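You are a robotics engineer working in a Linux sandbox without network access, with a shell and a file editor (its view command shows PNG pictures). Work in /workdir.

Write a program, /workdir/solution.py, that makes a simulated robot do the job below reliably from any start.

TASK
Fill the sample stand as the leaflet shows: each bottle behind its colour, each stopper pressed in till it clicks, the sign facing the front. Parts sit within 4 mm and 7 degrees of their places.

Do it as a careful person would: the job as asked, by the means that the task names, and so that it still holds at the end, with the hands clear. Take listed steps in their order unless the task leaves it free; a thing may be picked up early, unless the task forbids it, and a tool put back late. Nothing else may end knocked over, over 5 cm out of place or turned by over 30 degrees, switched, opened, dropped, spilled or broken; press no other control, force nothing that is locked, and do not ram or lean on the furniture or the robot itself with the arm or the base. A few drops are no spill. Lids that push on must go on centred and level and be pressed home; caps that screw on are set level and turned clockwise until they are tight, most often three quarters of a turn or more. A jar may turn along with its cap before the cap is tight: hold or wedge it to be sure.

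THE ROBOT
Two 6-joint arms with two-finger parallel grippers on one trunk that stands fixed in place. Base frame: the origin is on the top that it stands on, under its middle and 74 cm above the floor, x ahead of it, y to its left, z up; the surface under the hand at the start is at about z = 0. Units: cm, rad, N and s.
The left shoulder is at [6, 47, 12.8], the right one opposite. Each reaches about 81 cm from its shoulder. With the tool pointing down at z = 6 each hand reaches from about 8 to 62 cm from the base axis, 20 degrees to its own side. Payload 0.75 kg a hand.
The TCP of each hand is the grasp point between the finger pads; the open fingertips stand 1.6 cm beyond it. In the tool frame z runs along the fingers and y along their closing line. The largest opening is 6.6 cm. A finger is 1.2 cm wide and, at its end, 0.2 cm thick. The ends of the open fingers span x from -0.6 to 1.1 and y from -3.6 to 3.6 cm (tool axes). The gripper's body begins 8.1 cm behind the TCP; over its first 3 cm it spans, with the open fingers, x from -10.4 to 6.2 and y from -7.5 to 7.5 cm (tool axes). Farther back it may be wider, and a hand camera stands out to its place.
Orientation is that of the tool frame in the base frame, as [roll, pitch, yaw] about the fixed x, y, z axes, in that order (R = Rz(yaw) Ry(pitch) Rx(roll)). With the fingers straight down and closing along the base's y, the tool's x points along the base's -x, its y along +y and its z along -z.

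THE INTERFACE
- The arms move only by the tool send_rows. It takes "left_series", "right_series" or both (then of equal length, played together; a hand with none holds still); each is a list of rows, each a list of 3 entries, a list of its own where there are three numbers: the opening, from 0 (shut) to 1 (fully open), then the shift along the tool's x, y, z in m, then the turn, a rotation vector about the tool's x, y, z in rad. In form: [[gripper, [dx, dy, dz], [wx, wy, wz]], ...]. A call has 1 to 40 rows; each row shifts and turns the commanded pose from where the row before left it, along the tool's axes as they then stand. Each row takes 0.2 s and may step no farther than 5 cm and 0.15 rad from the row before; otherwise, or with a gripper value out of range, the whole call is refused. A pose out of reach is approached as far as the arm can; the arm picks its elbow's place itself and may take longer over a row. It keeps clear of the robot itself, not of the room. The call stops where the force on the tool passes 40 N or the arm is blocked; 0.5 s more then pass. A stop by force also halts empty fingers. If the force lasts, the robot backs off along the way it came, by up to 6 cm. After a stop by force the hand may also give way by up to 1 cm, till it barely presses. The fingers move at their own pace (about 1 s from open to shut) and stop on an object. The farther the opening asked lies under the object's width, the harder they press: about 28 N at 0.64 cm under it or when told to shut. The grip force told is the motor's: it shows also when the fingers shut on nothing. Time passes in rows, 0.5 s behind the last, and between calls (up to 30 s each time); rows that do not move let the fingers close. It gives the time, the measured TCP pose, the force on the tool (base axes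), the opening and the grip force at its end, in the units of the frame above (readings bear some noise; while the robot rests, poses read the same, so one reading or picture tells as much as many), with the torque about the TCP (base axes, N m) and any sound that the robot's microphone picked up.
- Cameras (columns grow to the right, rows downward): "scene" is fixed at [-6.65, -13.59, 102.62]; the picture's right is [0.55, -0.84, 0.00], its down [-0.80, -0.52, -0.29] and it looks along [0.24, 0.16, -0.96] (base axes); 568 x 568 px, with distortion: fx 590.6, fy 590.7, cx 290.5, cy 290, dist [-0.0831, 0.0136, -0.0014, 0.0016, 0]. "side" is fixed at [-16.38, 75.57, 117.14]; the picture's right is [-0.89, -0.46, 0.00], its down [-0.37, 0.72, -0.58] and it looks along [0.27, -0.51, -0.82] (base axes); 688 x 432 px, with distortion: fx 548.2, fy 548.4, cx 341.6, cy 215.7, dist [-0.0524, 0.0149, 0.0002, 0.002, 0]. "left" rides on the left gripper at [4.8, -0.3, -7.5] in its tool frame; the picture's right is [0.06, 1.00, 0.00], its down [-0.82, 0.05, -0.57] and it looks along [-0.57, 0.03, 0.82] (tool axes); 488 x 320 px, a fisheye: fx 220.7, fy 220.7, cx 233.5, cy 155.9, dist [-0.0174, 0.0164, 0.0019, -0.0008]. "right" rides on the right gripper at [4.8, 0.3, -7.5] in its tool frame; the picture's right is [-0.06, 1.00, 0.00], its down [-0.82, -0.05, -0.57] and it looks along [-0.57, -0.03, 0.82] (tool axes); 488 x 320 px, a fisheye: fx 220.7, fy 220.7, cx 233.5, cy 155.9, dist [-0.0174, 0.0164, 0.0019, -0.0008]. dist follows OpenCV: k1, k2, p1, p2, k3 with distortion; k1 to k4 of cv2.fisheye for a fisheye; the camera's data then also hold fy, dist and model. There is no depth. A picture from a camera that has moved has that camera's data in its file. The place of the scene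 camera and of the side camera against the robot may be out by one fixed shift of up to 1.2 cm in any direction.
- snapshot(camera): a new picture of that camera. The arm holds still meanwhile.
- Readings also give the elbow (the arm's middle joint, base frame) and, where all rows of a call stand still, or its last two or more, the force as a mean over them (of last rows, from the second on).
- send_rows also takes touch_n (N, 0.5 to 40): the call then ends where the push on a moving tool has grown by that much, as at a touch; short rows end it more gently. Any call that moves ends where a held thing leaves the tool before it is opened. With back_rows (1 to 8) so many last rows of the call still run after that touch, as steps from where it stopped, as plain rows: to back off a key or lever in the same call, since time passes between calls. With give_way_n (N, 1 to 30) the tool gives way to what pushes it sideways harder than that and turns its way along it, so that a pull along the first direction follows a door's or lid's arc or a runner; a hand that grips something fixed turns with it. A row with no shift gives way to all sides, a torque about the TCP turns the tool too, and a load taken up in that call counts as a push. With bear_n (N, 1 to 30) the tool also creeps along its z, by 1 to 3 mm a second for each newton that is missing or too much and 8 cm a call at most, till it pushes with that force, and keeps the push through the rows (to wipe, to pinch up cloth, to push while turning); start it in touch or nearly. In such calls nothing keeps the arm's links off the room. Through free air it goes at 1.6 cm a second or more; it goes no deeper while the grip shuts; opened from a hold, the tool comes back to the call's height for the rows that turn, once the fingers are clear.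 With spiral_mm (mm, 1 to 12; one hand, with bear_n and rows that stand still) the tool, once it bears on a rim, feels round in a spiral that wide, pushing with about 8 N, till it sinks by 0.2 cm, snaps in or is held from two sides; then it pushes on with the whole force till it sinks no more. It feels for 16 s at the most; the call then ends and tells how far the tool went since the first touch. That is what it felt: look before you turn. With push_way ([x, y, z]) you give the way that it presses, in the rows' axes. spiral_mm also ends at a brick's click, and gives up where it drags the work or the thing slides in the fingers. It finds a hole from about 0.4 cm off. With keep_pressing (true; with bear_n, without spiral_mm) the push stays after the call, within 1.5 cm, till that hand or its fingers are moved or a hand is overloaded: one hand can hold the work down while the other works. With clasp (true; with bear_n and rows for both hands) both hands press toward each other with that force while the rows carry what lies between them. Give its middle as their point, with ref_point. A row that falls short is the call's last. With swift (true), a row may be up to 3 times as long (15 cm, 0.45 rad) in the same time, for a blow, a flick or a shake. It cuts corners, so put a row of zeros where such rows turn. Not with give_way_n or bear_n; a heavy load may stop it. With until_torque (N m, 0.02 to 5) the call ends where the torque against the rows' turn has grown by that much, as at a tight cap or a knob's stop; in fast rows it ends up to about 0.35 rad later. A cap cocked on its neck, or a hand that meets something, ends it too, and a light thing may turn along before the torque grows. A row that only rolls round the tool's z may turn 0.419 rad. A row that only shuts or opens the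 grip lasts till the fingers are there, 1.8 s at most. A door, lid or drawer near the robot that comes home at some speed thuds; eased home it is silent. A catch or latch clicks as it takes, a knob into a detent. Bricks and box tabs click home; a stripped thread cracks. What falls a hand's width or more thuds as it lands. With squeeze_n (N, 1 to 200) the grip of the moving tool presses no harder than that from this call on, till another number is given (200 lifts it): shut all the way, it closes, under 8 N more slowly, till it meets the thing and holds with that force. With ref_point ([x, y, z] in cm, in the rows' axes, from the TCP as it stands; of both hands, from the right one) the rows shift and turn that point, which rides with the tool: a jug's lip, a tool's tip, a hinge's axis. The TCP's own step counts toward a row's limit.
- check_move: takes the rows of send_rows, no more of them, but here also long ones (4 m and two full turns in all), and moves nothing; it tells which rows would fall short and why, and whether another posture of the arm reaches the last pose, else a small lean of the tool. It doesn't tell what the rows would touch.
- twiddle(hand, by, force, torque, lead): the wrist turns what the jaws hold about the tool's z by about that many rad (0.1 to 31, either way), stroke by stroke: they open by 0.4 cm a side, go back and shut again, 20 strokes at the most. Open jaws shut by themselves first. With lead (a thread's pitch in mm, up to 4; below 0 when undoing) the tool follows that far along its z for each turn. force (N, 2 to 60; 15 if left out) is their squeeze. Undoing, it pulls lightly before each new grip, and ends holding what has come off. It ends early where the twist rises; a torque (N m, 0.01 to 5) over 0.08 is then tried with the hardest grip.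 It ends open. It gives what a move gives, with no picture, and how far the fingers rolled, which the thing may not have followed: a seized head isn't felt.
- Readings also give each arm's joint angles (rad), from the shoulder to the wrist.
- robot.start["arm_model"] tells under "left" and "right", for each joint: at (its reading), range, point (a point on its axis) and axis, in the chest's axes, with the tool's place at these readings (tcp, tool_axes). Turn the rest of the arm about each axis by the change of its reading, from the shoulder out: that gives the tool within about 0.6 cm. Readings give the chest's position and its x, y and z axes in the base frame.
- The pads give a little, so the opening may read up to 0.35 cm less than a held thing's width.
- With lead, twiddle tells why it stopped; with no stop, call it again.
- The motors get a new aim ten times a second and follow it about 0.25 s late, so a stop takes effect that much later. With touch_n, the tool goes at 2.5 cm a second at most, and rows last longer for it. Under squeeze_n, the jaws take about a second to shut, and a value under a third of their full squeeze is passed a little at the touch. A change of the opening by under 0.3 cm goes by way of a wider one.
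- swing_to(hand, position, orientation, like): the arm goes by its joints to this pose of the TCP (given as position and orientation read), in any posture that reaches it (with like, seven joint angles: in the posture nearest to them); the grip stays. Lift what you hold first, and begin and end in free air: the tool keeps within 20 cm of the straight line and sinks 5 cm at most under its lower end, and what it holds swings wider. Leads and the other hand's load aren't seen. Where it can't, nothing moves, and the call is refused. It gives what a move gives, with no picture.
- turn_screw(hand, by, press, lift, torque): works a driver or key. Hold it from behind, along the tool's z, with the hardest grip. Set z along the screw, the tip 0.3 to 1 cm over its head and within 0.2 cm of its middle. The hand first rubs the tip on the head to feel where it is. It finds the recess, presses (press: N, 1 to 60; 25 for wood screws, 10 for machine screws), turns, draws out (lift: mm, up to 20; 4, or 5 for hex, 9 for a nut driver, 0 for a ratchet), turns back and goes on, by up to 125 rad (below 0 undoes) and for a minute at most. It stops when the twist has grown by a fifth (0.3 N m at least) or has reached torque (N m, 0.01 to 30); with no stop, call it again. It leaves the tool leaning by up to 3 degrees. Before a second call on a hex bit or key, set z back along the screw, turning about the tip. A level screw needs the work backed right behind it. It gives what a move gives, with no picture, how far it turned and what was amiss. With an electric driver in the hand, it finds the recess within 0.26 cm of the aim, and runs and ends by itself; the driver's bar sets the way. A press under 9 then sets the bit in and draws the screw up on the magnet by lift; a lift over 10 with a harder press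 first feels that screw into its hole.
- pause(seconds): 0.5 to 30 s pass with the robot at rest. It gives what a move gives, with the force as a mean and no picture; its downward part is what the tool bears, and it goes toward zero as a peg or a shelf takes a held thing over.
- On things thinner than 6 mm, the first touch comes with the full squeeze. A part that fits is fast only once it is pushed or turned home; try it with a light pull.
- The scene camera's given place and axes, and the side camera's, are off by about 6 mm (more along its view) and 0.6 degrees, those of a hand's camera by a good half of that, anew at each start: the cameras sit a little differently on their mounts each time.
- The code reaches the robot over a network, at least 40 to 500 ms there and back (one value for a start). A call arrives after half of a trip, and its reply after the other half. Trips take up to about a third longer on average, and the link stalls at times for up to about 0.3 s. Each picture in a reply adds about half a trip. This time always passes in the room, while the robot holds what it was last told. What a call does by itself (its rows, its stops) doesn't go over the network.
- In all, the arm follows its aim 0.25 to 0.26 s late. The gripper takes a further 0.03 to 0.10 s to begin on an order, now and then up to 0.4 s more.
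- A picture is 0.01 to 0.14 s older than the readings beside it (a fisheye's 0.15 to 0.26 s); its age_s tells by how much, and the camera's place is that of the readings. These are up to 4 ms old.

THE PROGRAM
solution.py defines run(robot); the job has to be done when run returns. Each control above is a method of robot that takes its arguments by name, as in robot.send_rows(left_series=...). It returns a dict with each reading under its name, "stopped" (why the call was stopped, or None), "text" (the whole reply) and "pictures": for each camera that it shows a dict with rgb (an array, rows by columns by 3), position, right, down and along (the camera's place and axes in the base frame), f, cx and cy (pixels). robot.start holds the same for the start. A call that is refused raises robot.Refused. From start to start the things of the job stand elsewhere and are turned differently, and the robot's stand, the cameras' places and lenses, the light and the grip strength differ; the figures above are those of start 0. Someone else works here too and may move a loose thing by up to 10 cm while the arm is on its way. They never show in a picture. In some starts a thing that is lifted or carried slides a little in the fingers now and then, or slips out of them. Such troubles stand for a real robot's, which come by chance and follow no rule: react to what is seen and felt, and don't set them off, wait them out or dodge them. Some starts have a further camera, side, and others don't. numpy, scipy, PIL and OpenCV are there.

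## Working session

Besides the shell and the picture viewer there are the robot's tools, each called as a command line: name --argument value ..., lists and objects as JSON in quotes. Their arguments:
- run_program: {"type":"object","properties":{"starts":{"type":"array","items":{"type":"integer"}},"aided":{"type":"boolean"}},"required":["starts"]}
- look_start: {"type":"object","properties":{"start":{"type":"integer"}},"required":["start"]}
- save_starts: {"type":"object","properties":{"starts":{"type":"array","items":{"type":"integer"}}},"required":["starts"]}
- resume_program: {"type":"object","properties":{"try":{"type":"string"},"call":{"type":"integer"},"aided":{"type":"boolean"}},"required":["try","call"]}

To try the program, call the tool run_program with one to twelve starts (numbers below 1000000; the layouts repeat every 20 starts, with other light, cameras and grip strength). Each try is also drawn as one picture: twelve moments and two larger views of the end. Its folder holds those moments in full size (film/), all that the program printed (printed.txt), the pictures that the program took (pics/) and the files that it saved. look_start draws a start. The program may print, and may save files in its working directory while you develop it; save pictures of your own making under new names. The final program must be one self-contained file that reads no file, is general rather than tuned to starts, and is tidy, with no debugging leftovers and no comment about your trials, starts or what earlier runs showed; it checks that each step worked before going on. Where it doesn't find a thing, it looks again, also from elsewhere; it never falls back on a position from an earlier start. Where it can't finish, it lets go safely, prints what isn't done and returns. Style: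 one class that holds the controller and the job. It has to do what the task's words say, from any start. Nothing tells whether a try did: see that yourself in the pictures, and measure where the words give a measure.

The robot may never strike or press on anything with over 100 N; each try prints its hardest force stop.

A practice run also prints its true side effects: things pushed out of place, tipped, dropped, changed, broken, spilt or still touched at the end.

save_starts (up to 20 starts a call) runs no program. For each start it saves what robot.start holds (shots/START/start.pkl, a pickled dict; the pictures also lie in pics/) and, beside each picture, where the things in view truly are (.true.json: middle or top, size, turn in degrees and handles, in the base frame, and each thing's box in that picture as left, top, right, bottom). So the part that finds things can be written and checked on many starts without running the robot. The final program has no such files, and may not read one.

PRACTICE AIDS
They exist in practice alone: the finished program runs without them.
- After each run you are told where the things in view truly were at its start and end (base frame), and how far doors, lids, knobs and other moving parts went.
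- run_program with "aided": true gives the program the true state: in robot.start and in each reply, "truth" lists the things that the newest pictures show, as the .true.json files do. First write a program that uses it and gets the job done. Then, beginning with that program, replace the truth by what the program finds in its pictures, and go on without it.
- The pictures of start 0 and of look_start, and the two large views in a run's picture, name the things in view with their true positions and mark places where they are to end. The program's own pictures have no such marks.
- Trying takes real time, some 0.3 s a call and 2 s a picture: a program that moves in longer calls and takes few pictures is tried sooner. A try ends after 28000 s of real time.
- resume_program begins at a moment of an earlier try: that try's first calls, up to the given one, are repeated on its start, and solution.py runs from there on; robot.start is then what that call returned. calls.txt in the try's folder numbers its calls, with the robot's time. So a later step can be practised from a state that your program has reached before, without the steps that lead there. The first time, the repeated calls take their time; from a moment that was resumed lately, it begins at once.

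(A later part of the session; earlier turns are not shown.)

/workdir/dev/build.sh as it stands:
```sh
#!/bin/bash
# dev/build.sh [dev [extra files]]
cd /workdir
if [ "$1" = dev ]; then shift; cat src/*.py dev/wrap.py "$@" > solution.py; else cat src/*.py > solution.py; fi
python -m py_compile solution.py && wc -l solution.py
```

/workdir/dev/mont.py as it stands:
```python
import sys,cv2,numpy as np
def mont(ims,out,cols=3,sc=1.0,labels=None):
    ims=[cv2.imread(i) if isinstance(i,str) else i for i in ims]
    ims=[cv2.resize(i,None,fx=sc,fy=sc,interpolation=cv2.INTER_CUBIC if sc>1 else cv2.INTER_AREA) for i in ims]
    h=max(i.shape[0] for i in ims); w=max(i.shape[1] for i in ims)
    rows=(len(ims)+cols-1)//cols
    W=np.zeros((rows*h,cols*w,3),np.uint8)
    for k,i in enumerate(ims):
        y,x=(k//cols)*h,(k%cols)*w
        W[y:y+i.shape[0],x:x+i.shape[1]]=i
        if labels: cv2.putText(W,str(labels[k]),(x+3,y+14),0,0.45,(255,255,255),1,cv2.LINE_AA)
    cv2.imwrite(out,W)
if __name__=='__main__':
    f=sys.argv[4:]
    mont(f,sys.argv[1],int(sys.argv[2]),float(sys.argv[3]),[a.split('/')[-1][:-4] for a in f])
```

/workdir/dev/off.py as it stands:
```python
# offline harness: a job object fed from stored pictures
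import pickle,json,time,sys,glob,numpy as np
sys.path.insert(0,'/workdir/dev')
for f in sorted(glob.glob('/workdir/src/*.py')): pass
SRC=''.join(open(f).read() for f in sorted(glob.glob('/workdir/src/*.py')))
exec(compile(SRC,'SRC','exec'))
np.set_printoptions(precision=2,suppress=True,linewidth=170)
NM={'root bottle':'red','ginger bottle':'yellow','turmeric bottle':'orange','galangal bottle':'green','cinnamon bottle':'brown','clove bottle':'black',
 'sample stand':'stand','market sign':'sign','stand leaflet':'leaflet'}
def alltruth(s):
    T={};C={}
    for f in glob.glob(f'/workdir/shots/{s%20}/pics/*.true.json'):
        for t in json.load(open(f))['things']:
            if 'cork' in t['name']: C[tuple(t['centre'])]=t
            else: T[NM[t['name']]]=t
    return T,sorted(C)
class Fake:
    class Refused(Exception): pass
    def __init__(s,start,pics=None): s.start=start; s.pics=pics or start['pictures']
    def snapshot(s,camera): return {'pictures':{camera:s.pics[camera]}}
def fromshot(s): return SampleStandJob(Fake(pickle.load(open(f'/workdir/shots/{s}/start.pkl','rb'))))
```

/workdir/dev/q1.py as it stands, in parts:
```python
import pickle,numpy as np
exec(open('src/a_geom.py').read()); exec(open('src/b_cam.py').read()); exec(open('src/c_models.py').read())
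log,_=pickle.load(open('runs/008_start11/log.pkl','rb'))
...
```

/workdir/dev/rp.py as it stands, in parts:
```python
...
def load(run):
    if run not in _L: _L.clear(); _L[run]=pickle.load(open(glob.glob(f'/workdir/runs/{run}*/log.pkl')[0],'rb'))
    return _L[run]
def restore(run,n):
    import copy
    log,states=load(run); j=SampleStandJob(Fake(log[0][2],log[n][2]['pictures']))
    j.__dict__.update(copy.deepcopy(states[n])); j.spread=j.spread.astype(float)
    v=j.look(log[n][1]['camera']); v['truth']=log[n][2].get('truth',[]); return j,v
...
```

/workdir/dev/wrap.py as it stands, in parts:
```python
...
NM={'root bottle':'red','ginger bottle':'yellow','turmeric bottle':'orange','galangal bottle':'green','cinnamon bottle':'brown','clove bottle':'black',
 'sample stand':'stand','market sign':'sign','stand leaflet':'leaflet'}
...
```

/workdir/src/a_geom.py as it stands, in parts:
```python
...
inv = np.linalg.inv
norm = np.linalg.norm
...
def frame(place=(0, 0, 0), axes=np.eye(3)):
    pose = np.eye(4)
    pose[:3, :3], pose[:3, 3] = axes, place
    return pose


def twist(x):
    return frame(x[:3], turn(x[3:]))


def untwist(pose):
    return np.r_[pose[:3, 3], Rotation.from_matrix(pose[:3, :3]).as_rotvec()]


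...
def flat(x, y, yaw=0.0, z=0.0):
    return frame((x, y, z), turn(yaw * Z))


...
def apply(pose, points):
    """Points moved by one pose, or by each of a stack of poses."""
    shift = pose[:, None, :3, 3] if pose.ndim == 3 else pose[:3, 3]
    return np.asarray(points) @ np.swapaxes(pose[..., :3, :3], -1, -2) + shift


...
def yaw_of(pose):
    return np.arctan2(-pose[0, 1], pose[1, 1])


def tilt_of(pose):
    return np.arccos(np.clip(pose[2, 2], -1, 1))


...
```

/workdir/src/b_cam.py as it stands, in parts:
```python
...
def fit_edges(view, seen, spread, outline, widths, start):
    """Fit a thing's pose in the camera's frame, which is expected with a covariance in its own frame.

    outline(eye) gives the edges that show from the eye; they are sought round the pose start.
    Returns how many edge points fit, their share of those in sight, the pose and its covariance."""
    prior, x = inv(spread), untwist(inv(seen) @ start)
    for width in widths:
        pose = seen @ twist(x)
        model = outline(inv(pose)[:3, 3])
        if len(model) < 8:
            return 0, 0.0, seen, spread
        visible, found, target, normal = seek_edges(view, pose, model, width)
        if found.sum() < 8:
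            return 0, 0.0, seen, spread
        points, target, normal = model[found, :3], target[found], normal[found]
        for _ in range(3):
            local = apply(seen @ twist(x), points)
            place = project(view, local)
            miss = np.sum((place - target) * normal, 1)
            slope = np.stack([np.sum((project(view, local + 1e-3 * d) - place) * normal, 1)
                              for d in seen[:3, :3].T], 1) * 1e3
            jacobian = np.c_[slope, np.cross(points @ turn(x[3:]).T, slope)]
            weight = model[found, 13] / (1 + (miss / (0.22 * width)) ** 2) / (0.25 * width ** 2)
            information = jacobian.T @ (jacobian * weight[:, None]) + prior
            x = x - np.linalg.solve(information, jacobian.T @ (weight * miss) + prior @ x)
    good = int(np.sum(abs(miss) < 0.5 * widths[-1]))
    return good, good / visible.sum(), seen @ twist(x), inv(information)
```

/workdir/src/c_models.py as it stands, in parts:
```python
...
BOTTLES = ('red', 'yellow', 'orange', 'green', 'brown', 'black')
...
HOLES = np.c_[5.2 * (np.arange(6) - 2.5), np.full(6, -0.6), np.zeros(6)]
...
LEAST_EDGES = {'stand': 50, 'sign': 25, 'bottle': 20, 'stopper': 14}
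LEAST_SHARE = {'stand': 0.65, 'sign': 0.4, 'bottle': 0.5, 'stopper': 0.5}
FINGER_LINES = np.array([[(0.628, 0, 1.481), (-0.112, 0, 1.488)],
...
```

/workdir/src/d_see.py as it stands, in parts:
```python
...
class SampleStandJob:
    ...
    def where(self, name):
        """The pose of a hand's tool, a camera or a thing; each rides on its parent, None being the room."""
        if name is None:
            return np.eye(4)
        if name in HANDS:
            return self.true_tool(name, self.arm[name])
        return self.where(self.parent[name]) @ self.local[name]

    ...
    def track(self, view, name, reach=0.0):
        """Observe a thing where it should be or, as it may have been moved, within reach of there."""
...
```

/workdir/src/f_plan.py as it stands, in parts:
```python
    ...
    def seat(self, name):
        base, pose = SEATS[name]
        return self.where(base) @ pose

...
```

View /workdir/v/a.png

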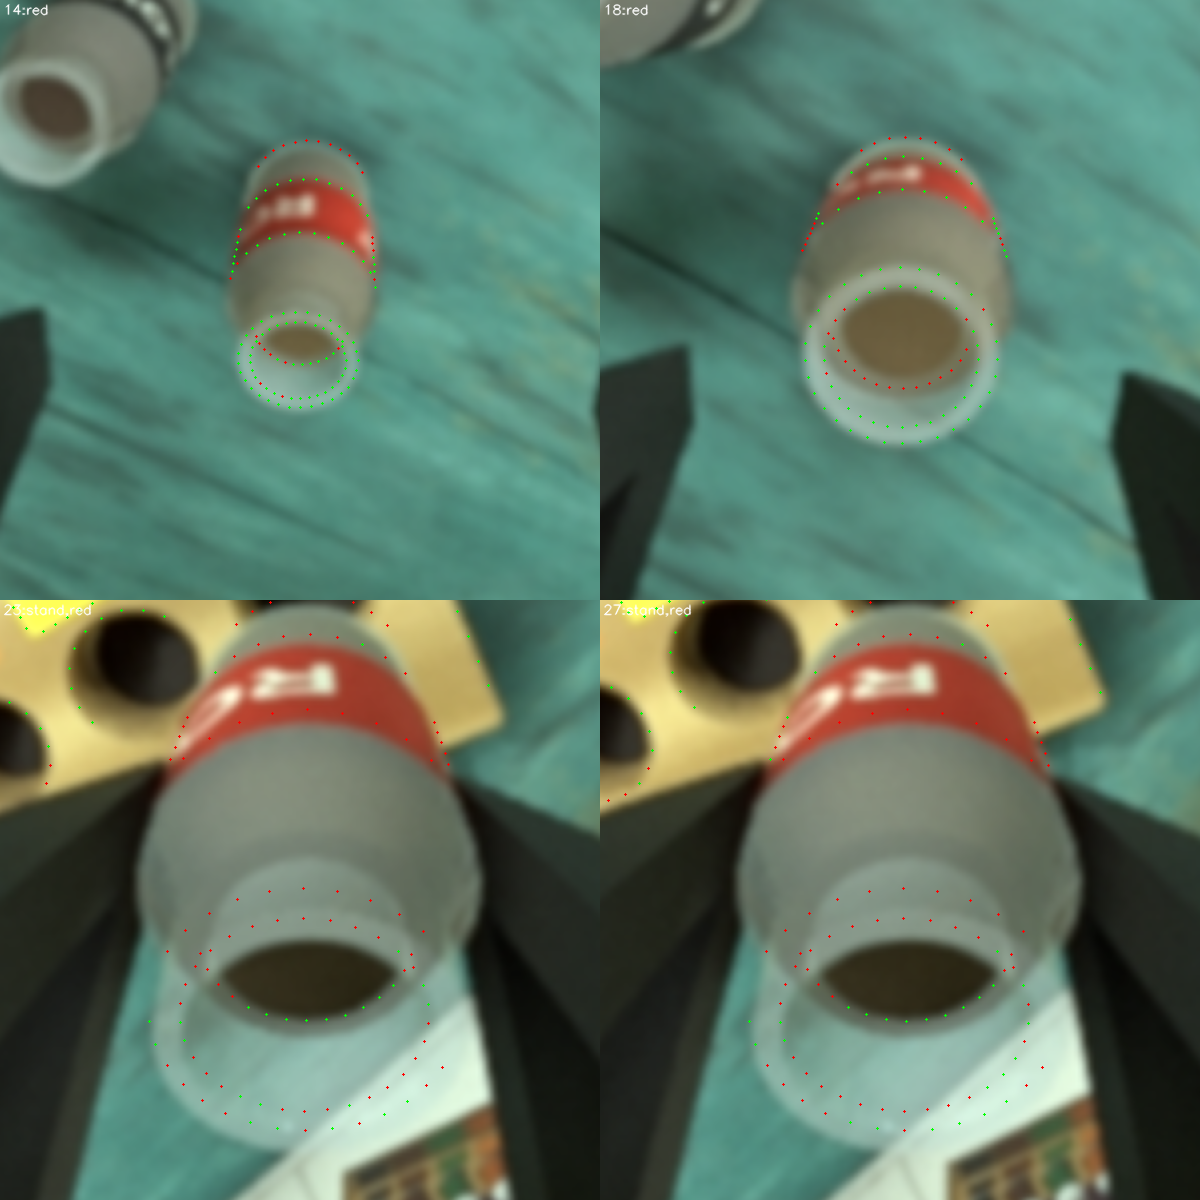

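```bash
cd /workdir && python - <<'E'
p='src/b_cam.py'; s=open(p).read()
s=s.replace("good = int(np.sum(abs(miss) < 0.5 * widths[-1]))","good = int(np.sum(abs(miss) < np.maximum(1, 0.05 * norm(slope, axis=1))))")
open(p,'w').write(s)
p='src/c_models.py'; s=open(p).read()
s=s.replace("'bottle': 0.5, 'stopper': 0.5}","'bottle': 0.42, 'stopper': 0.5}")
open(p,'w').write(s)
E
cat >> dev/rp.py <<'E'
E
python - <<'E'
exec(open('/workdir/dev/rp.py').read().split("if __name__")[0])
F=fit_edges
def fit_edges(*a):
    r=F(*a); print('   ',r[:2],np.sqrt(np.diag(r[3]))[:5].round(3)); return r
for n in (23,27,31,35):
    j,v=restore('009',n); b=j.local['red'].copy(); j.track(v,'red'); t=[t for t in v['truth'] if 'root' in t['name']][0]
    print(n,apply(b,4.1*Z),apply(j.local['red'],4.1*Z),np.degrees(untwist(inv(b)@j.local['red'])[3:]),apply(j.where('red'),4.1*Z)-t['centre'],np.degrees(tilt_of(j.where('red'))),t['tilt'])
E
python dev/rp.py 009 4 85 23:stand,red 27:stand,red
```

```text
    (61, np.float64(0.5350877192982456)) [0.04 0.04 0.04 0.01 0.01]
    (56, np.float64(0.5)) [0.03 0.03 0.04 0.01 0.01]
23 [0.33 0.   1.78] [ 0.21 -0.    1.83] [-0.51  0.57  0.  ] [-0.71 -0.57 -0.27] 0.700652816763975 1
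    (64, np.float64(0.5565217391304348)) [0.04 0.04 0.03 0.01 0.01]
    (65, np.float64(0.5652173913043478)) [0.04 0.03 0.03 0.01 0.01]
27 [0.33 0.   1.78] [ 0.2  -0.    1.92] [-0.71  1.09  0.  ] [-0.81 -0.57 -0.32] 1.176390205410399 1
    (60, np.float64(0.5263157894736842)) [0.04 0.04 0.04 0.01 0.01]
    (61, np.float64(0.5446428571428571)) [0.03 0.03 0.04 0.01 0.01]
31 [0.33 0.   1.78] [ 0.21 -0.    1.77] [-0.36  0.33  0.  ] [-0.71 -0.57 -0.12] 0.4478671830930881 1
    (59, np.float64(0.5175438596491229)) [0.04 0.04 0.04 0.01 0.01]
    (60, np.float64(0.5309734513274337)) [0.04 0.03 0.04 0.01 0.01]
35 [0.33 0.   1.78] [ 0.19 -0.    1.91] [-0.67  0.98  0.  ] [-0.73 -0.59 -0.29] 1.3862945095766823 1
23 stand True
23 red True
27 stand True
27 red True
```

View /workdir/v/a.png

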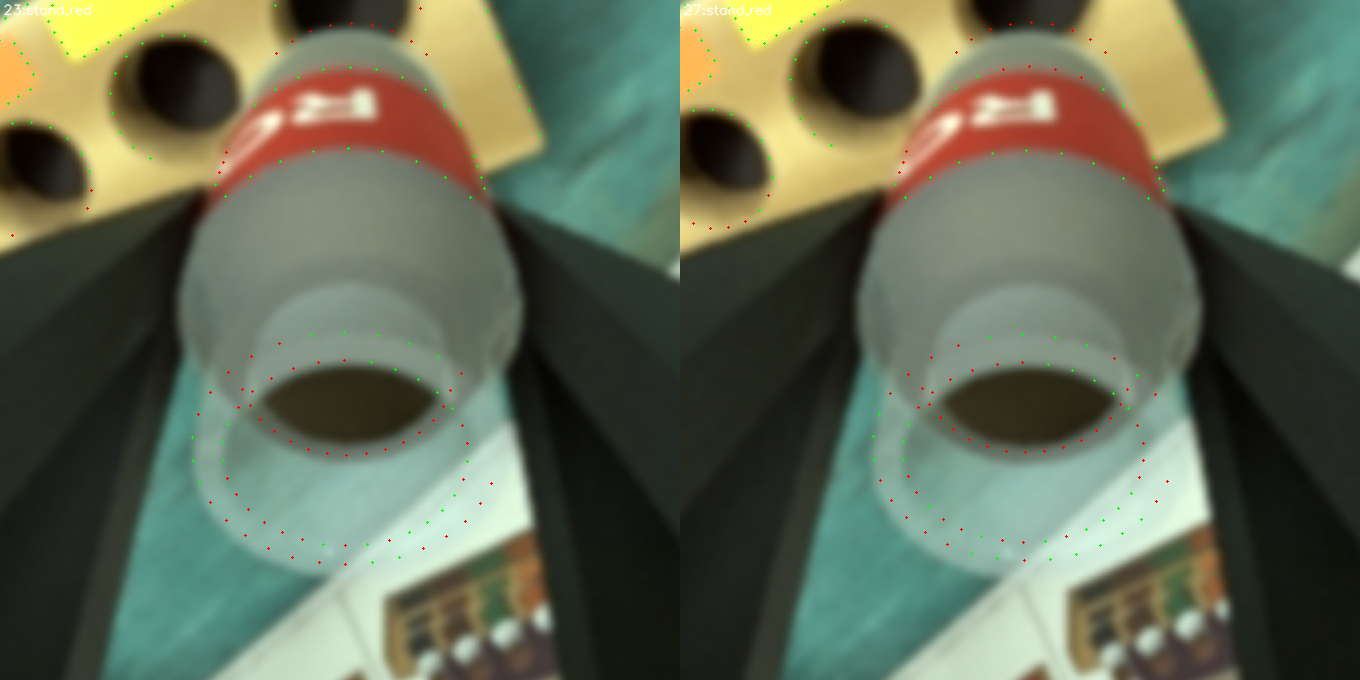

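```bash
cd /workdir && dev/build.sh dev
```

```text
1632 solution.py
```

run_program --starts '[0,1,2,7]' --aided true

```text
start 0: the program ran to its end; ended at 873 s after 454 calls; force stops 0; side effects: ss cinnamon is still touched; picture: runs/010_start0/film.png
truly, at the start (base frame, cm): sample stand middle [22.5, 5.5, 2.0], turned -115.0 degrees; root bottle middle [38.9, 39.2, 4.1], turned 3.0 degrees; ginger bottle middle [24.3, 48.9, 4.1], turned 22.0 degrees; turmeric bottle middle [28.4, 29.1, 4.1], turned -13.0 degrees; galangal bottle middle [3.0, 29.1, 4.1], turned -30.0 degrees; cinnamon bottle middle [12.3, 27.1, 4.1], turned -13.0 degrees; clove bottle middle [36.7, 32.4, 4.1], turned 65.0 degrees; market sign middle [32.0, -27.0, 7.7], turned -90.0 degrees; cork stopper middle [15.2, -21.5, 2.0], turned -90.0 degrees; cork stopper middle [20.8, -21.5, 2.0], turned -90.0 degrees; cork stopper middle [15.2, -27.0, 2.0], turned -90.0 degrees; cork stopper middle [20.8, -27.0, 2.0], turned -90.0 degrees; cork stopper middle [15.2, -32.5, 2.0], turned -90.0 degrees; cork stopper middle [20.8, -32.5, 2.0], turned -90.0 degrees; stand leaflet middle [52.1, 3.3, 13.3], turned -88.0 degrees
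truly, at the end (base frame, cm): sample stand middle [22.5, 5.5, 2.0], turned -115.0 degrees; root bottle middle [27.4, 17.5, 5.5], turned -82.0 degrees; ginger bottle middle [25.2, 12.8, 5.5], turned -78.0 degrees; turmeric bottle middle [23.1, 8.0, 5.5], turned -52.0 degrees; galangal bottle middle [20.9, 3.3, 5.5], turned -25.0 degrees; cinnamon bottle middle [21.8, 63.5, 22.0], turned 105.0 degrees; clove bottle middle [36.7, 32.4, 4.1], turned 65.0 degrees; market sign middle [32.0, -27.0, 7.7], turned -90.0 degrees; cork stopper middle [15.2, -21.5, 2.0], turned -90.0 degrees; cork stopper middle [20.8, -21.5, 2.0], turned -90.0 degrees; cork stopper middle [15.2, -27.0, 2.0], turned -90.0 degrees; cork stopper middle [20.8, -27.0, 2.0], turned -90.0 degrees; cork stopper middle [15.2, -32.5, 2.0], turned -90.0 degrees; cork stopper middle [20.8, -32.5, 2.0], turned -90.0 degrees
brown could not be seated: the left hand does not come to rest on its mark
not done: brown, black, stopper 1, stopper 2, stopper 3, stopper 4, stopper 5, stopper 6, sign
troubles 11 pics 100 calls 455 real 977 cpu 34

start 1: the program ran to its end; ended at 795 s after 450 calls; force stops 0; side effects: ss galangal is still touched; picture: runs/010_start1/film.png
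truly, at the start (base frame, cm): sample stand middle [29.7, 1.1, 2.0], turned -96.0 degrees; root bottle middle [38.4, 45.9, 4.1], turned -26.0 degrees; ginger bottle middle [23.7, 48.6, 4.1], turned -9.0 degrees; turmeric bottle middle [28.4, 23.4, 4.1], turned -7.0 degrees; galangal bottle middle [14.6, 34.5, 4.1], turned -17.0 degrees; cinnamon bottle middle [35.0, 26.8, 4.1], turned -34.0 degrees; clove bottle middle [31.6, 35.0, 4.1], turned 45.0 degrees; market sign middle [42.0, -27.0, 7.7], turned -90.0 degrees; cork stopper middle [25.2, -21.5, 2.0], turned -90.0 degrees; cork stopper middle [30.8, -21.5, 2.0], turned -90.0 degrees; cork stopper middle [25.2, -27.0, 2.0], turned -90.0 degrees; cork stopper middle [30.8, -27.0, 2.0], turned -90.0 degrees; cork stopper middle [25.2, -32.5, 2.0], turned -90.0 degrees; cork stopper middle [30.8, -32.5, 2.0], turned -90.0 degrees; stand leaflet middle [51.4, 19.5, 13.3], turned -96.0 degrees
truly, at the end (base frame, cm): sample stand middle [29.7, 1.1, 2.0], turned -96.0 degrees; root bottle middle [30.6, 14.1, 5.5], turned -91.0 degrees; ginger bottle middle [30.0, 8.9, 5.5], turned -92.0 degrees; turmeric bottle middle [29.4, 3.7, 5.5], turned -72.0 degrees; galangal bottle middle [23.6, 64.2, 21.2], turned -149.0 degrees; cinnamon bottle middle [35.0, 26.8, 4.1], turned -34.0 degrees; clove bottle middle [31.6, 35.0, 4.1], turned 45.0 degrees; market sign middle [42.0, -27.0, 7.7], turned -90.0 degrees; cork stopper middle [25.2, -21.5, 2.0], turned -90.0 degrees; cork stopper middle [30.8, -21.5, 2.0], turned -90.0 degrees; cork stopper middle [25.2, -27.0, 2.0], turned -90.0 degrees; cork stopper middle [30.8, -27.0, 2.0], turned -90.0 degrees; cork stopper middle [25.2, -32.5, 2.0], turned -90.0 degrees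; cork stopper middle [30.8, -32.5, 2.0], turned -90.0 degrees
green could not be seated: the left hand does not come to rest on its mark
not done: green, brown, black, stopper 1, stopper 2, stopper 3, stopper 4, stopper 5, stopper 6, sign
troubles 11 pics 97 calls 451 real 902 cpu 36

start 2: the program ran to its end; ended at 872 s after 461 calls; force stops 0; side effects: ss galangal is still touched; picture: runs/010_start2/film.png
truly, at the start (base frame, cm): sample stand middle [28.9, 1.0, 2.0], turned -5.0 degrees; root bottle middle [27.6, 46.4, 4.1], turned 3.0 degrees; ginger bottle middle [28.9, 39.0, 4.1], turned 9.0 degrees; turmeric bottle middle [29.0, 12.4, 4.1], turned 34.0 degrees; galangal bottle middle [21.3, 25.2, 4.1], turned -13.0 degrees; cinnamon bottle middle [41.3, 16.6, 4.1], turned -168.0 degrees; clove bottle middle [48.0, 34.2, 4.1], turned -9.0 degrees; market sign middle [47.0, -32.0, 7.7], turned -90.0 degrees; cork stopper middle [30.2, -26.5, 2.0], turned -90.0 degrees; cork stopper middle [35.8, -26.5, 2.0], turned -90.0 degrees; cork stopper middle [30.2, -32.0, 2.0], turned -90.0 degrees; cork stopper middle [35.8, -32.0, 2.0], turned -90.0 degrees; cork stopper middle [30.2, -37.5, 2.0], turned -90.0 degrees; cork stopper middle [35.8, -37.5, 2.0], turned -90.0 degrees; stand leaflet middle [64.3, -2.9, 13.3], turned -86.0 degrees
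truly, at the end (base frame, cm): sample stand middle [28.9, 1.0, 2.0], turned -5.0 degrees; root bottle middle [15.9, 1.3, 5.5], turned -29.0 degrees; ginger bottle middle [21.0, 0.9, 5.5], turned -9.0 degrees; turmeric bottle middle [26.3, 0.5, 5.5], turned 76.0 degrees; galangal bottle middle [24.6, 64.7, 20.2], turned 103.0 degrees; cinnamon bottle middle [41.3, 16.6, 4.1], turned -168.0 degrees; clove bottle middle [48.0, 34.2, 4.1], turned -9.0 degrees; market sign middle [47.0, -32.0, 7.7], turned -90.0 degrees; cork stopper middle [30.2, -26.5, 2.0], turned -90.0 degrees; cork stopper middle [35.8, -26.5, 2.0], turned -90.0 degrees; cork stopper middle [30.2, -32.0, 2.0], turned -90.0 degrees; cork stopper middle [35.8, -32.0, 2.0], turned -90.0 degrees; cork stopper middle [30.2, -37.5, 2.0], turned -90.0 degrees; cork stopper middle [35.8, -37.5, 2.0], turned -90.0 degrees
green could not be seated: the left hand does not come to rest on its mark
not done: green, brown, black, stopper 1, stopper 2, stopper 3, stopper 4, stopper 5, stopper 6, sign
troubles 11 pics 100 calls 462 real 968 cpu 33

start 7: the program ran to its end; ended at 402 s after 199 calls; force stops 0; side effects: none; picture: runs/010_start7/film.png
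truly, at the start (base frame, cm): sample stand middle [27.3, 13.9, 2.0], turned -86.0 degrees; root bottle middle [41.3, 53.4, 4.1], turned 3.0 degrees; ginger bottle middle [15.8, 58.1, 4.1], turned -10.0 degrees; turmeric bottle middle [34.3, 38.7, 4.1], turned 0.0 degrees; galangal bottle middle [20.1, 35.3, 4.1], turned -19.0 degrees; cinnamon bottle middle [23.0, 44.0, 4.1], turned 2.0 degrees; clove bottle middle [30.8, 45.1, 4.1], turned -157.0 degrees; market sign middle [42.0, -17.0, 7.7], turned -90.0 degrees; cork stopper middle [25.2, -11.5, 2.0], turned -90.0 degrees; cork stopper middle [30.8, -11.5, 2.0], turned -90.0 degrees; cork stopper middle [25.2, -17.0, 2.0], turned -90.0 degrees; cork stopper middle [30.8, -17.0, 2.0], turned -90.0 degrees; cork stopper middle [25.2, -22.5, 2.0], turned -90.0 degrees; cork stopper middle [30.8, -22.5, 2.0], turned -90.0 degrees; stand leaflet middle [53.9, 24.4, 13.3], turned -100.0 degrees
truly, at the end (base frame, cm): sample stand middle [27.3, 13.9, 2.0], turned -86.0 degrees; root bottle middle [25.9, 26.9, 5.5], turned -53.0 degrees; ginger bottle middle [26.2, 21.6, 5.5], turned -127.0 degrees; turmeric bottle middle [26.5, 16.5, 5.5], turned -56.0 degrees; galangal bottle middle [26.9, 11.2, 5.5], turned -45.0 degrees; cinnamon bottle middle [27.2, 6.0, 5.5], turned -54.0 degrees; clove bottle middle [27.7, 0.8, 5.5], turned 138.0 degrees; market sign middle [42.0, -17.0, 7.7], turned -90.0 degrees; cork stopper middle [25.2, -11.5, 2.0], turned -90.0 degrees; cork stopper middle [30.8, -11.5, 2.0], turned -90.0 degrees; cork stopper middle [25.2, -17.0, 2.0], turned -90.0 degrees; cork stopper middle [30.8, -17.0, 2.0], turned -90.0 degrees; cork stopper middle [25.2, -22.5, 2.0], turned -90.0 degrees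; cork stopper middle [30.8, -22.5, 2.0], turned -90.0 degrees; stand leaflet middle [53.9, 24.4, 13.3], turned -100.0 degrees
^^^^
  File "solution.py", line 1192, in placing
    kind, seat = KIND[name], self.seat(name)
                             ~~~~~~~~~^^^^^^
  File "solution.py", line 1188, in seat
    return self.where(base) @ pose
           ~~~~~~~~~~^^^^^^
  File "solution.py", line 745, in where
    return self.where(self.parent[name]) @ self.local[name]
                      ~~~~~~~~~~~^^^^^^
KeyError: 'red'

troubles 1 pics 52 calls 200 real 467 cpu 31
```

```bash
cd /workdir; ls runs; grep -h -A0 TROUBLE runs/010_*/out.txt | cut -c1-120 | head -60
```

```text
002_start0
003_start1
003_start11
003_start14
003_start18
003_start3
003_start5
004_start3
005_start18
006_start2
007_start2
008_start11
009_start0
010_start0
010_start1
010_start2
010_start7
[152] TROUBLE brown does not go in
--
[182] TROUBLE the left hand does not come to rest on its mark
--
[212] TROUBLE the left hand does not come to rest on its mark
--
[242] TROUBLE the left hand does not come to rest on its mark
--
[272] TROUBLE the left hand does not come to rest on its mark
--
[302] TROUBLE the left hand does not come to rest on its mark
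--
[332] TROUBLE the left hand does not come to rest on its mark
--
[362] TROUBLE the left hand does not come to rest on its mark
--
[392] TROUBLE the left hand does not come to rest on its mark
--
[422] TROUBLE the left hand does not come to rest on its mark
--
[452] TROUBLE the left hand does not come to rest on its mark
--
[148] TROUBLE the left hand does not come to rest on its mark
--
[178] TROUBLE the left hand does not come to rest on its mark
--
[208] TROUBLE the left hand does not come to rest on its mark
--
[238] TROUBLE the left hand does not come to rest on its mark
--
[268] TROUBLE the left hand does not come to rest on its mark
--
[298] TROUBLE the left hand does not come to rest on its mark
--
[328] TROUBLE the left hand does not come to rest on its mark
--
[358] TROUBLE the left hand does not come to rest on its mark
--
[388] TROUBLE the left hand does not come to rest on its mark
--
[418] TROUBLE the left hand does not come to rest on its mark
--
[448] TROUBLE the left hand does not come to rest on its mark
--
[136] TROUBLE green does not go in
--
[189] TROUBLE green does not go in
--
[219] TROUBLE the left hand does not come to rest on its mark
--
[249] TROUBLE the left hand does not come to rest on its mark
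--
[279] TROUBLE the left hand does not come to rest on its mark
--
[309] TROUBLE the left hand does not come to rest on its mark
--
[339] TROUBLE the left hand does not come to rest on its mark
--
[369] TROUBLE the left hand does not come to rest on its mark
--
```

```bash
cd /workdir && awk '/FETCH green/,/TROUBLE the/' runs/010_start0/out.txt | cut -c1-170 | head -100
```

```text
[76] FETCH green t=184.0
[78]     l green ok 102/0.78 102/0.78 d=0.04   err [-0.45 -0.2 -0.0] tilt 0.0/0
[78]     l brown ok 83/0.66 84/0.67 d=0.01   err [-0.5 -0.33 -0.0] tilt 0.0/0
[78] GRASP left green [2.48 28.62 5.8 -1.83 0.0] t=189.6
[81]   settled in 2 [0.05 0.11 -0.07] bias [-0.0 0.82 -0.5 0.03 -0.04 -0.01]
[82]     l green ok 84/0.70 84/0.70 d=0.01   err [-0.45 -0.21 -0.0] tilt 0.0/0
[83]   lowered left -0.19 F [-0.5 0.5 1.8]
[85] DELIVER left green t=206.0
[87]     l green ok 83/0.75 d=0.10   err [-0.82 -0.37 0.06] tilt 1.2/1
[87] INSERT left green [20.15 2.43 7.0 -1.74 0.0] left t=210.6
[91]   settled in 3 [0.03 -0.02 -0.17] bias [0.61 0.62 0.38 0.01 -0.04 -0.0]
[92]     l green ok 85/0.77 d=0.02   err [-0.74 -0.41 0.0] tilt 0.1/1
[92]   OVER green est miss [0.0 0.03 3.41] rel err [-0.02 -0.14 0.01]
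     [93] stopped in row 6 (left hand): touch
     [94] stopped in row 3 (left hand): touch
[94]   lowered left 2.66 F [-0.6 -0.4 2.0]
[96]     l green ok 87/0.78 d=0.02   err [-0.74 -0.31 -0.07] tilt 1.4/2
[100]   settled in 4 [-0.05 0.01 -0.2] bias [0.95 0.76 0.46 0.01 -0.05 -0.01]
[101]     l green ok 84/0.76 d=0.00   err [-0.71 -0.39 -0.01] tilt 0.2/1
[101]   OVER green est miss [0.01 -0.05 3.39] rel err [-0.05 -0.13 -0.01]
     [102] stopped in row 6 (left hand): touch
[103]   lowered left 0.49 F [-0.4 1.0 1.7]
[103] RELEASE left green stand t=239.2
[106]     l stand ok 200/0.97 d=0.03   err [-0.65 -0.49 -0.0] tilt 0.1/0 dyaw -0.4
[106]     l green ok 61/0.55 d=0.04   err [-0.72 -0.42 -0.0] tilt 0.1/0
[106] FETCH brown t=243.7
[108]     l brown ok 105/0.79 104/0.78 d=0.01   err [-0.5 -0.31 -0.0] tilt 0.0/0
[108]     l black ok 41/0.63 41/0.63 d=0.00   err [-0.32 -0.55 -0.0] tilt 0.0/0
[108] GRASP left brown [11.82 26.72 5.83 -1.31 0.2] t=249.0
[112]   settled in 3 [0.04 -0.06 -0.02] bias [0.61 0.66 -0.7 0.01 -0.06 -0.0]
[113]     l brown ok 97/0.77 95/0.75 d=0.00   err [-0.5 -0.32 -0.0] tilt 0.0/0
[114]   lowered left 0.05 F [0.1 -1.1 3.0]
[116] DELIVER left brown t=267.2
[118]     l brown ok 80/0.75 d=0.08   err [-0.84 -0.31 0.01] tilt 2.1/2
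[118] INSERT left brown [17.88 -2.27 7.27 -1.73 0.2] left t=271.4
[121]   settled in 2 [0.02 -0.06 -0.02] bias [0.86 0.71 0.65 0.01 -0.05 -0.0]
[122]     l brown ok 78/0.74 d=0.00   err [-0.73 -0.28 0.07] tilt 0.4/1
[122]   OVER brown est miss [0.04 0.03 3.58] rel err [-0.18 -0.16 0.07]
     [123] stopped in row 5 (left hand): touch
     [124] stopped in row 4 (left hand): touch
[124]   lowered left 2.59 F [-0.6 3.9 -1.4]
[126]     l brown ok 79/0.75 d=0.00   err [-0.78 -0.32 0.01] tilt 2.4/3
[127]   settled in 1 [0.03 0.04 -0.2] bias [0.82 0.73 0.47 0.01 -0.05 0.0]
[128]     l brown ok 79/0.75 d=0.00   err [-0.82 -0.28 -0.02] tilt 0.2/1
[128]   OVER brown est miss [-0.05 0.0 3.4] rel err [-0.14 -0.25 -0.01]
     [129] stopped in row 6 (left hand): touch
     [130] stopped in row 3 (left hand): touch
[130]   lowered left 2.71 F [0.0 -0.2 2.0]
[132]     l brown ok 81/0.76 d=0.00   err [-0.84 -0.31 -0.06] tilt 1.4/2
[134]   settled in 2 [0.01 0.03 -0.12] bias [1.17 0.93 0.5 0.02 -0.06 -0.0]
[135]     l brown ok 78/0.74 d=0.00   err [-0.74 -0.28 -0.03] tilt 0.1/0
[135]   OVER brown est miss [-0.03 -0.01 3.49] rel err [-0.17 -0.17 -0.02]
     [136] stopped in row 6 (left hand): touch
     [137] stopped in row 3 (left hand): touch
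[137]   lowered left 2.71 F [-0.3 0.1 -0.1]
[139]     l brown ok 82/0.77 d=0.01   err [-0.75 -0.3 -0.06] tilt 1.4/2
[143]   settled in 4 [-0.07 0.1 -0.17] bias [1.4 1.09 0.47 0.02 -0.06 -0.0]
[144]     l brown ok 79/0.75 d=0.00   err [-0.83 -0.26 0.02] tilt 0.6/0
[147]   settled in 3 [0.05 0.05 -0.13] bias [1.47 1.08 0.48 0.01 -0.06 -0.0]
[148]     l brown ok 82/0.77 d=0.00   err [-0.8 -0.31 -0.04] tilt 0.7/0
[148]   OVER brown est miss [-0.07 0.03 3.47] rel err [-0.12 -0.22 -0.04]
     [149] stopped in row 6 (left hand): touch
     [150] stopped in row 3 (left hand): touch
[150]   lowered left 2.71 F [0.5 0.8 -0.8]
[152]     l brown ok 81/0.76 d=0.02   err [-0.84 -0.23 -0.07] tilt 1.1/1
[152] TROUBLE brown does not go in
[152] RECOVER t=324.7
[154] DELIVER left brown t=328.9
[156]     l brown ok 78/0.74 d=0.00   err [-0.84 -0.3 0.02] tilt 3.6/3
[156] INSERT left brown [17.87 -2.27 7.36 -1.73 0.21] left t=330.4
[161]   settled in 4 [0.13 -0.26 0.05] bias [1.5 1.26 0.57 0.01 -0.06 0.0]
[162]     l brown ok 83/0.78 d=0.00   err [-0.75 -0.25 -0.07] tilt 1.7/1
[166]   settled in 4 [0.13 -0.19 -0.09] bias [1.5 1.3 0.47 0.01 -0.06 -0.0]
[167]     l brown ok 81/0.76 d=0.00   err [-0.75 -0.27 0.0] tilt 1.7/1
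[171]   settled in 4 [0.07 -0.29 0.03] bias [1.5 1.19 0.64 0.01 -0.06 -0.0]
[172]     l brown ok 82/0.77 d=0.00   err [-0.82 -0.26 0.02] tilt 1.9/2
[176]   settled in 4 [0.18 -0.3 0.02] bias [1.5 1.16 0.7 0.01 -0.06 0.0]
[177]     l brown ok 80/0.75 d=0.00   err [-0.79 -0.28 0.01] tilt 1.7/2
[181]   settled in 4 [0.1 -0.28 -0.15] bias [1.5 1.14 0.51 0.01 -0.06 -0.0]
[182]     l brown ok 81/0.76 d=0.00   err [-0.76 -0.28 -0.06] tilt 1.5/1
[182] TROUBLE the left hand does not come to rest on its mark
```

```bash
cd /workdir && cat > dev/q5.py <<'E'
exec(open('/workdir/dev/rp.py').read().split("if __name__")[0])
log,_=load(sys.argv[1]); h='left'
def rd(r): return frame(r[h+'_position'],Rotation.from_euler('xyz',r[h+'_orientation']).as_matrix())
for hyp in ('keep','ori','all'):
    C=rd(log[0][2]); out=[]
    for i,(n,k,r) in enumerate(log[1:200],1):
        if n!='send_rows' or h+'_series' not in k: continue
        P=[C]
        for g,d,w in k[h+'_series']: P.append(P[-1]@twist(np.r_[np.array(d)*100,w]))
        C=P[-1]; R=rd(r)
        if 'as far along' in r['text']:
            C=P[np.argmin([abs(p[2,3]-R[2,3]) for p in P])].copy(); C[2,3]=R[2,3]
            if hyp=='ori': C[:3,:3]=R[:3,:3]
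            if hyp=='all': C=R
        if len(k[h+'_series']) in (7,8) and 'touch_n' not in k: out.append(np.r_[i,R[:3,3]-C[:3,3],100*untwist(R@inv(C))[3:]])
    print(hyp); print(np.array(out)[::4])
E
python dev/q5.py 010_start0; python dev/rp.py 010_start0 1 0 87:stand 92:stand 118:stand 122:stand 23:stand 27:stand
```

```text
keep
[[ 16.     0.08  -0.08   0.17  -1.2   -0.33   0.05]
 [ 26.     0.19   0.04   0.44  -0.71  -0.49  -0.09]
 [ 45.     0.13   0.01   0.55  -1.39  -1.64  -0.08]
 [ 49.     0.24   0.01   0.5   -1.77  -1.43  -0.7 ]
 [ 68.     0.54  -0.2    0.57  -2.63  -1.12  -0.34]
 [ 81.     0.79  -0.1   -0.49  -4.34  -2.66  -0.51]
 [ 91.     0.67  -0.21   0.38  -3.3   -1.86  -0.41]
 [100.     0.89  -0.42   0.46  -4.36  -1.9   -0.78]
 [112.     0.78  -0.36  -0.7   -5.15  -2.53  -0.29]
 [127.     0.76  -0.38   0.47  -4.07  -2.43   0.1 ]
 [141.     1.32  -0.73   0.61  -6.52  -3.4   -0.04]
 [146.     1.19  -0.83   0.63  -7.15  -3.05  -0.2 ]
 [160.     1.44  -0.91   0.55  -8.67  -3.16   0.08]
 [165.     1.45  -0.94   0.58  -8.5   -3.15   0.15]
 [170.     1.4   -0.9    0.66  -8.41  -3.34  -0.39]
 [175.     1.27  -0.98   0.73  -8.86  -3.52   0.21]
 [180.     1.32  -1.06   0.67  -8.74  -3.71  -0.35]
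 [189.     1.31  -0.96   0.79  -8.51  -3.58  -0.21]
 [194.     1.27  -0.9    0.63  -8.3   -3.16  -0.31]
 [199.     1.23  -1.09   0.74  -8.55  -3.6   -0.13]]
ori
[[ 16.     0.08  -0.08   0.17  -1.2   -0.33   0.05]
 [ 26.     0.19   0.04   0.44  -0.71  -0.49  -0.09]
 [ 45.     0.18  -0.02   0.54  -1.03  -1.1    0.3 ]
 [ 49.     0.28  -0.01   0.5   -1.4   -0.89  -0.33]
 [ 68.     0.64  -0.26   0.55  -1.54   0.05   0.53]
 [ 81.     0.84  -0.3    0.35  -1.98  -0.94  -0.16]
 [ 91.     0.8   -0.32   0.31  -0.94  -0.14  -0.06]
 [100.     1.02  -0.54   0.48  -0.86  -0.09  -0.48]
 [112.     0.72  -0.61   0.49  -0.9   -0.59   0.59]
 [127.     0.93  -0.51   0.47  -0.9   -0.31   0.43]
 [141.     1.49  -0.88   0.63  -0.78  -0.31   0.05]
 [146.     1.36  -0.97   0.65  -1.4    0.04  -0.13]
 [160.     1.61  -1.06   0.56  -1.18  -0.02   0.28]
 [165.     1.62  -1.09   0.59  -1.01  -0.01   0.36]
 [170.     1.58  -1.06   0.67  -0.92  -0.22  -0.17]
 [175.     1.44  -1.13   0.73  -1.37  -0.38   0.43]
 [180.     1.49  -1.2    0.68  -1.24  -0.58  -0.12]
 [189.     1.47  -1.1    0.79  -1.02  -0.45   0.01]
 [194.     1.43  -1.04   0.63  -0.8   -0.04  -0.09]
 [199.     1.4   -1.23   0.74  -1.06  -0.47   0.1 ]]
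all
[[ 16.     0.08  -0.08   0.17  -1.2   -0.33   0.05]
 [ 26.     0.19   0.04   0.44  -0.71  -0.49  -0.09]
 [ 45.     0.14  -0.07   0.54  -1.03  -1.1    0.3 ]
 [ 49.     0.24  -0.07   0.5   -1.4   -0.89  -0.33]
 [ 68.     0.38  -0.19   0.55  -1.54   0.05   0.53]
 [ 81.     0.19  -0.13   0.35  -1.98  -0.94  -0.16]
 [ 91.     0.14  -0.15   0.31  -0.94  -0.14  -0.06]
 [100.     0.25  -0.2    0.48  -0.86  -0.09  -0.48]
 [112.    -0.24  -0.14   0.49  -0.9   -0.59   0.59]
 [127.     0.09  -0.22   0.47  -0.9   -0.31   0.43]
 [141.     0.33  -0.1    0.63  -0.78  -0.31   0.05]
 [146.     0.2   -0.2    0.65  -1.4    0.04  -0.13]
 [160.     0.23  -0.06   0.56  -1.18  -0.02   0.28]
 [165.     0.24  -0.09   0.59  -1.01  -0.01   0.36]
 [170.     0.2   -0.06   0.67  -0.92  -0.22  -0.17]
 [175.     0.07  -0.13   0.73  -1.37  -0.38   0.43]
 [180.     0.11  -0.2    0.68  -1.24  -0.58  -0.12]
 [189.     0.1   -0.1    0.79  -1.02  -0.45   0.01]
 [194.     0.05  -0.04   0.63  -0.8   -0.04  -0.09]
 [199.     0.02  -0.23   0.74  -1.06  -0.47   0.1 ]]
87 stand True
92 stand True
118 stand True
122 stand True
23 stand TrueTraceback (most recent call last):
  File "/workdir/dev/rp.py", line 30, in <module>
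    j,v=restore(run,int(n))
        ~~~~~~~^^^^^^^^^^^^
  File "/workdir/dev/rp.py", line 11, in restore
    j.__dict__.update(copy.deepcopy(states[n])); j.spread=j.spread.astype(float)
                                    ~~~~~~^^^
KeyError: 27
```

View /workdir/v/a.png

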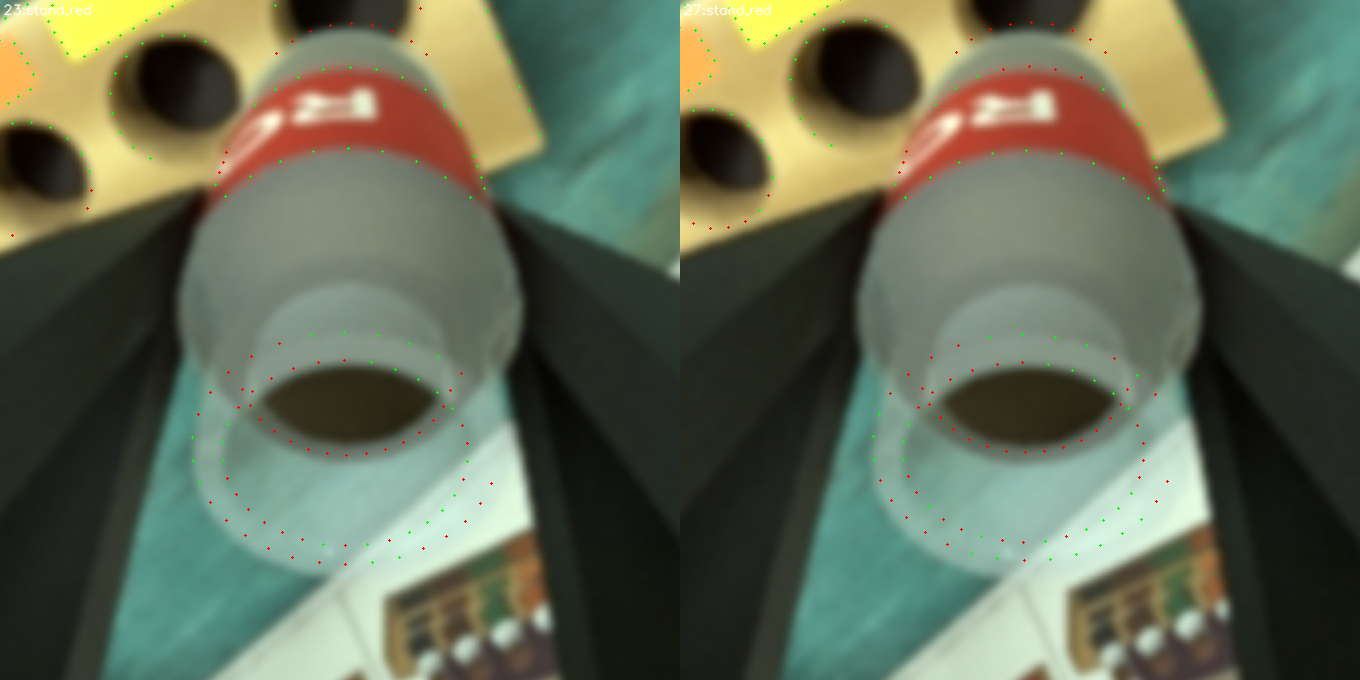

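```bash
cd /workdir && cat > /tmp/x.py <<'E'
exec(open('/workdir/dev/rp.py').read().split("if __name__")[0])
F=fit_edges
def fit_edges(*a):
    r=F(*a)
    if len(a[4])>2: print('   ',r[:2],end='')
    return r
for n,b in ((87,'green'),(92,'green'),(101,'green'),(118,'brown'),(122,'brown'),(128,'brown'),(135,'brown')):
    j,v=restore('010_start0',n); j.track(v,'stand'); j.track(v,b); T={NM.get(t['name']):t for t in v['truth']}
    e=(apply(j.where(b),4.1*Z)-T[b]['centre'])-(apply(j.where('stand'),2*Z)-T['stand']['centre'])
    hole=apply(flat(22.5,5.5,np.radians(-115.0)),HOLES[BOTTLES.index(b)])
    print(n,e@j.where('stand')[:3,:3],(j.where(b)[:3,3]-j.seat(b)[:3,3])@j.where('stand')[:3,:3], np.degrees(yaw_of(j.where('stand'))))
E
python /tmp/x.py; python dev/rp.py 010_start0 1 0 87:stand 92:stand 118:stand 122:stand 23:stand 28:stand 2>&1 | tail -1;  grep -n "l stand" runs/010_start0/out.txt | sed -n 5,9p
```

```text
    (106, np.float64(0.9464285714285714))    (84, np.float64(0.7636363636363637))87 [-0.05 -0.22  0.08] [-0.27  0.14 11.98] -115.3070591075804
    (96, np.float64(0.9411764705882353))    (86, np.float64(0.7747747747747747))92 [-0.03 -0.14  0.06] [-0.    0.04  3.46] -115.29060003123399
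    (98, np.float64(0.9607843137254902))    (87, np.float64(0.7909090909090909))101 [-0.07 -0.11  0.03] [-0.02 -0.03  3.44] -115.31086780262869
    (103, np.float64(0.9716981132075472))    (79, np.float64(0.7383177570093458))118 [-0.11 -0.24  0.04] [-0.72  0.42 12.05] -115.38340944116193
    (86, np.float64(0.9885057471264368))    (78, np.float64(0.7358490566037735))122 [-0.15 -0.16  0.1 ] [0.08 0.03 3.61] -115.32871401047915
    (85, np.float64(1.0))    (80, np.float64(0.7547169811320755))128 [-0.1  -0.24  0.02] [-0.    0.01  3.43] -115.31438296556198
    (85, np.float64(1.0))    (78, np.float64(0.7358490566037735))135 [-0.12 -0.16  0.01] [ 0.03 -0.01  3.52] -115.28145157506898
28 stand True
33:[23]     l stand ok 182/0.89 d=0.00   err [-0.61 -0.45 -0.0] tilt 0.1/0 dyaw -0.2
43:[33]     l stand ok 163/0.84 d=0.01   err [-0.6 -0.45 -0.0] tilt 0.1/0 dyaw -0.1
56:[50]     l stand ok 150/0.98 d=0.02   err [-0.61 -0.44 -0.0] tilt 0.1/0 dyaw -0.2
63:[55]     l stand ok 296/0.96 d=0.02   err [-0.62 -0.46 -0.0] tilt 0.1/0 dyaw -0.2
73:[66]     l stand ok 119/0.90 d=0.01   err [-0.63 -0.46 -0.0] tilt 0.1/0 dyaw -0.2
```

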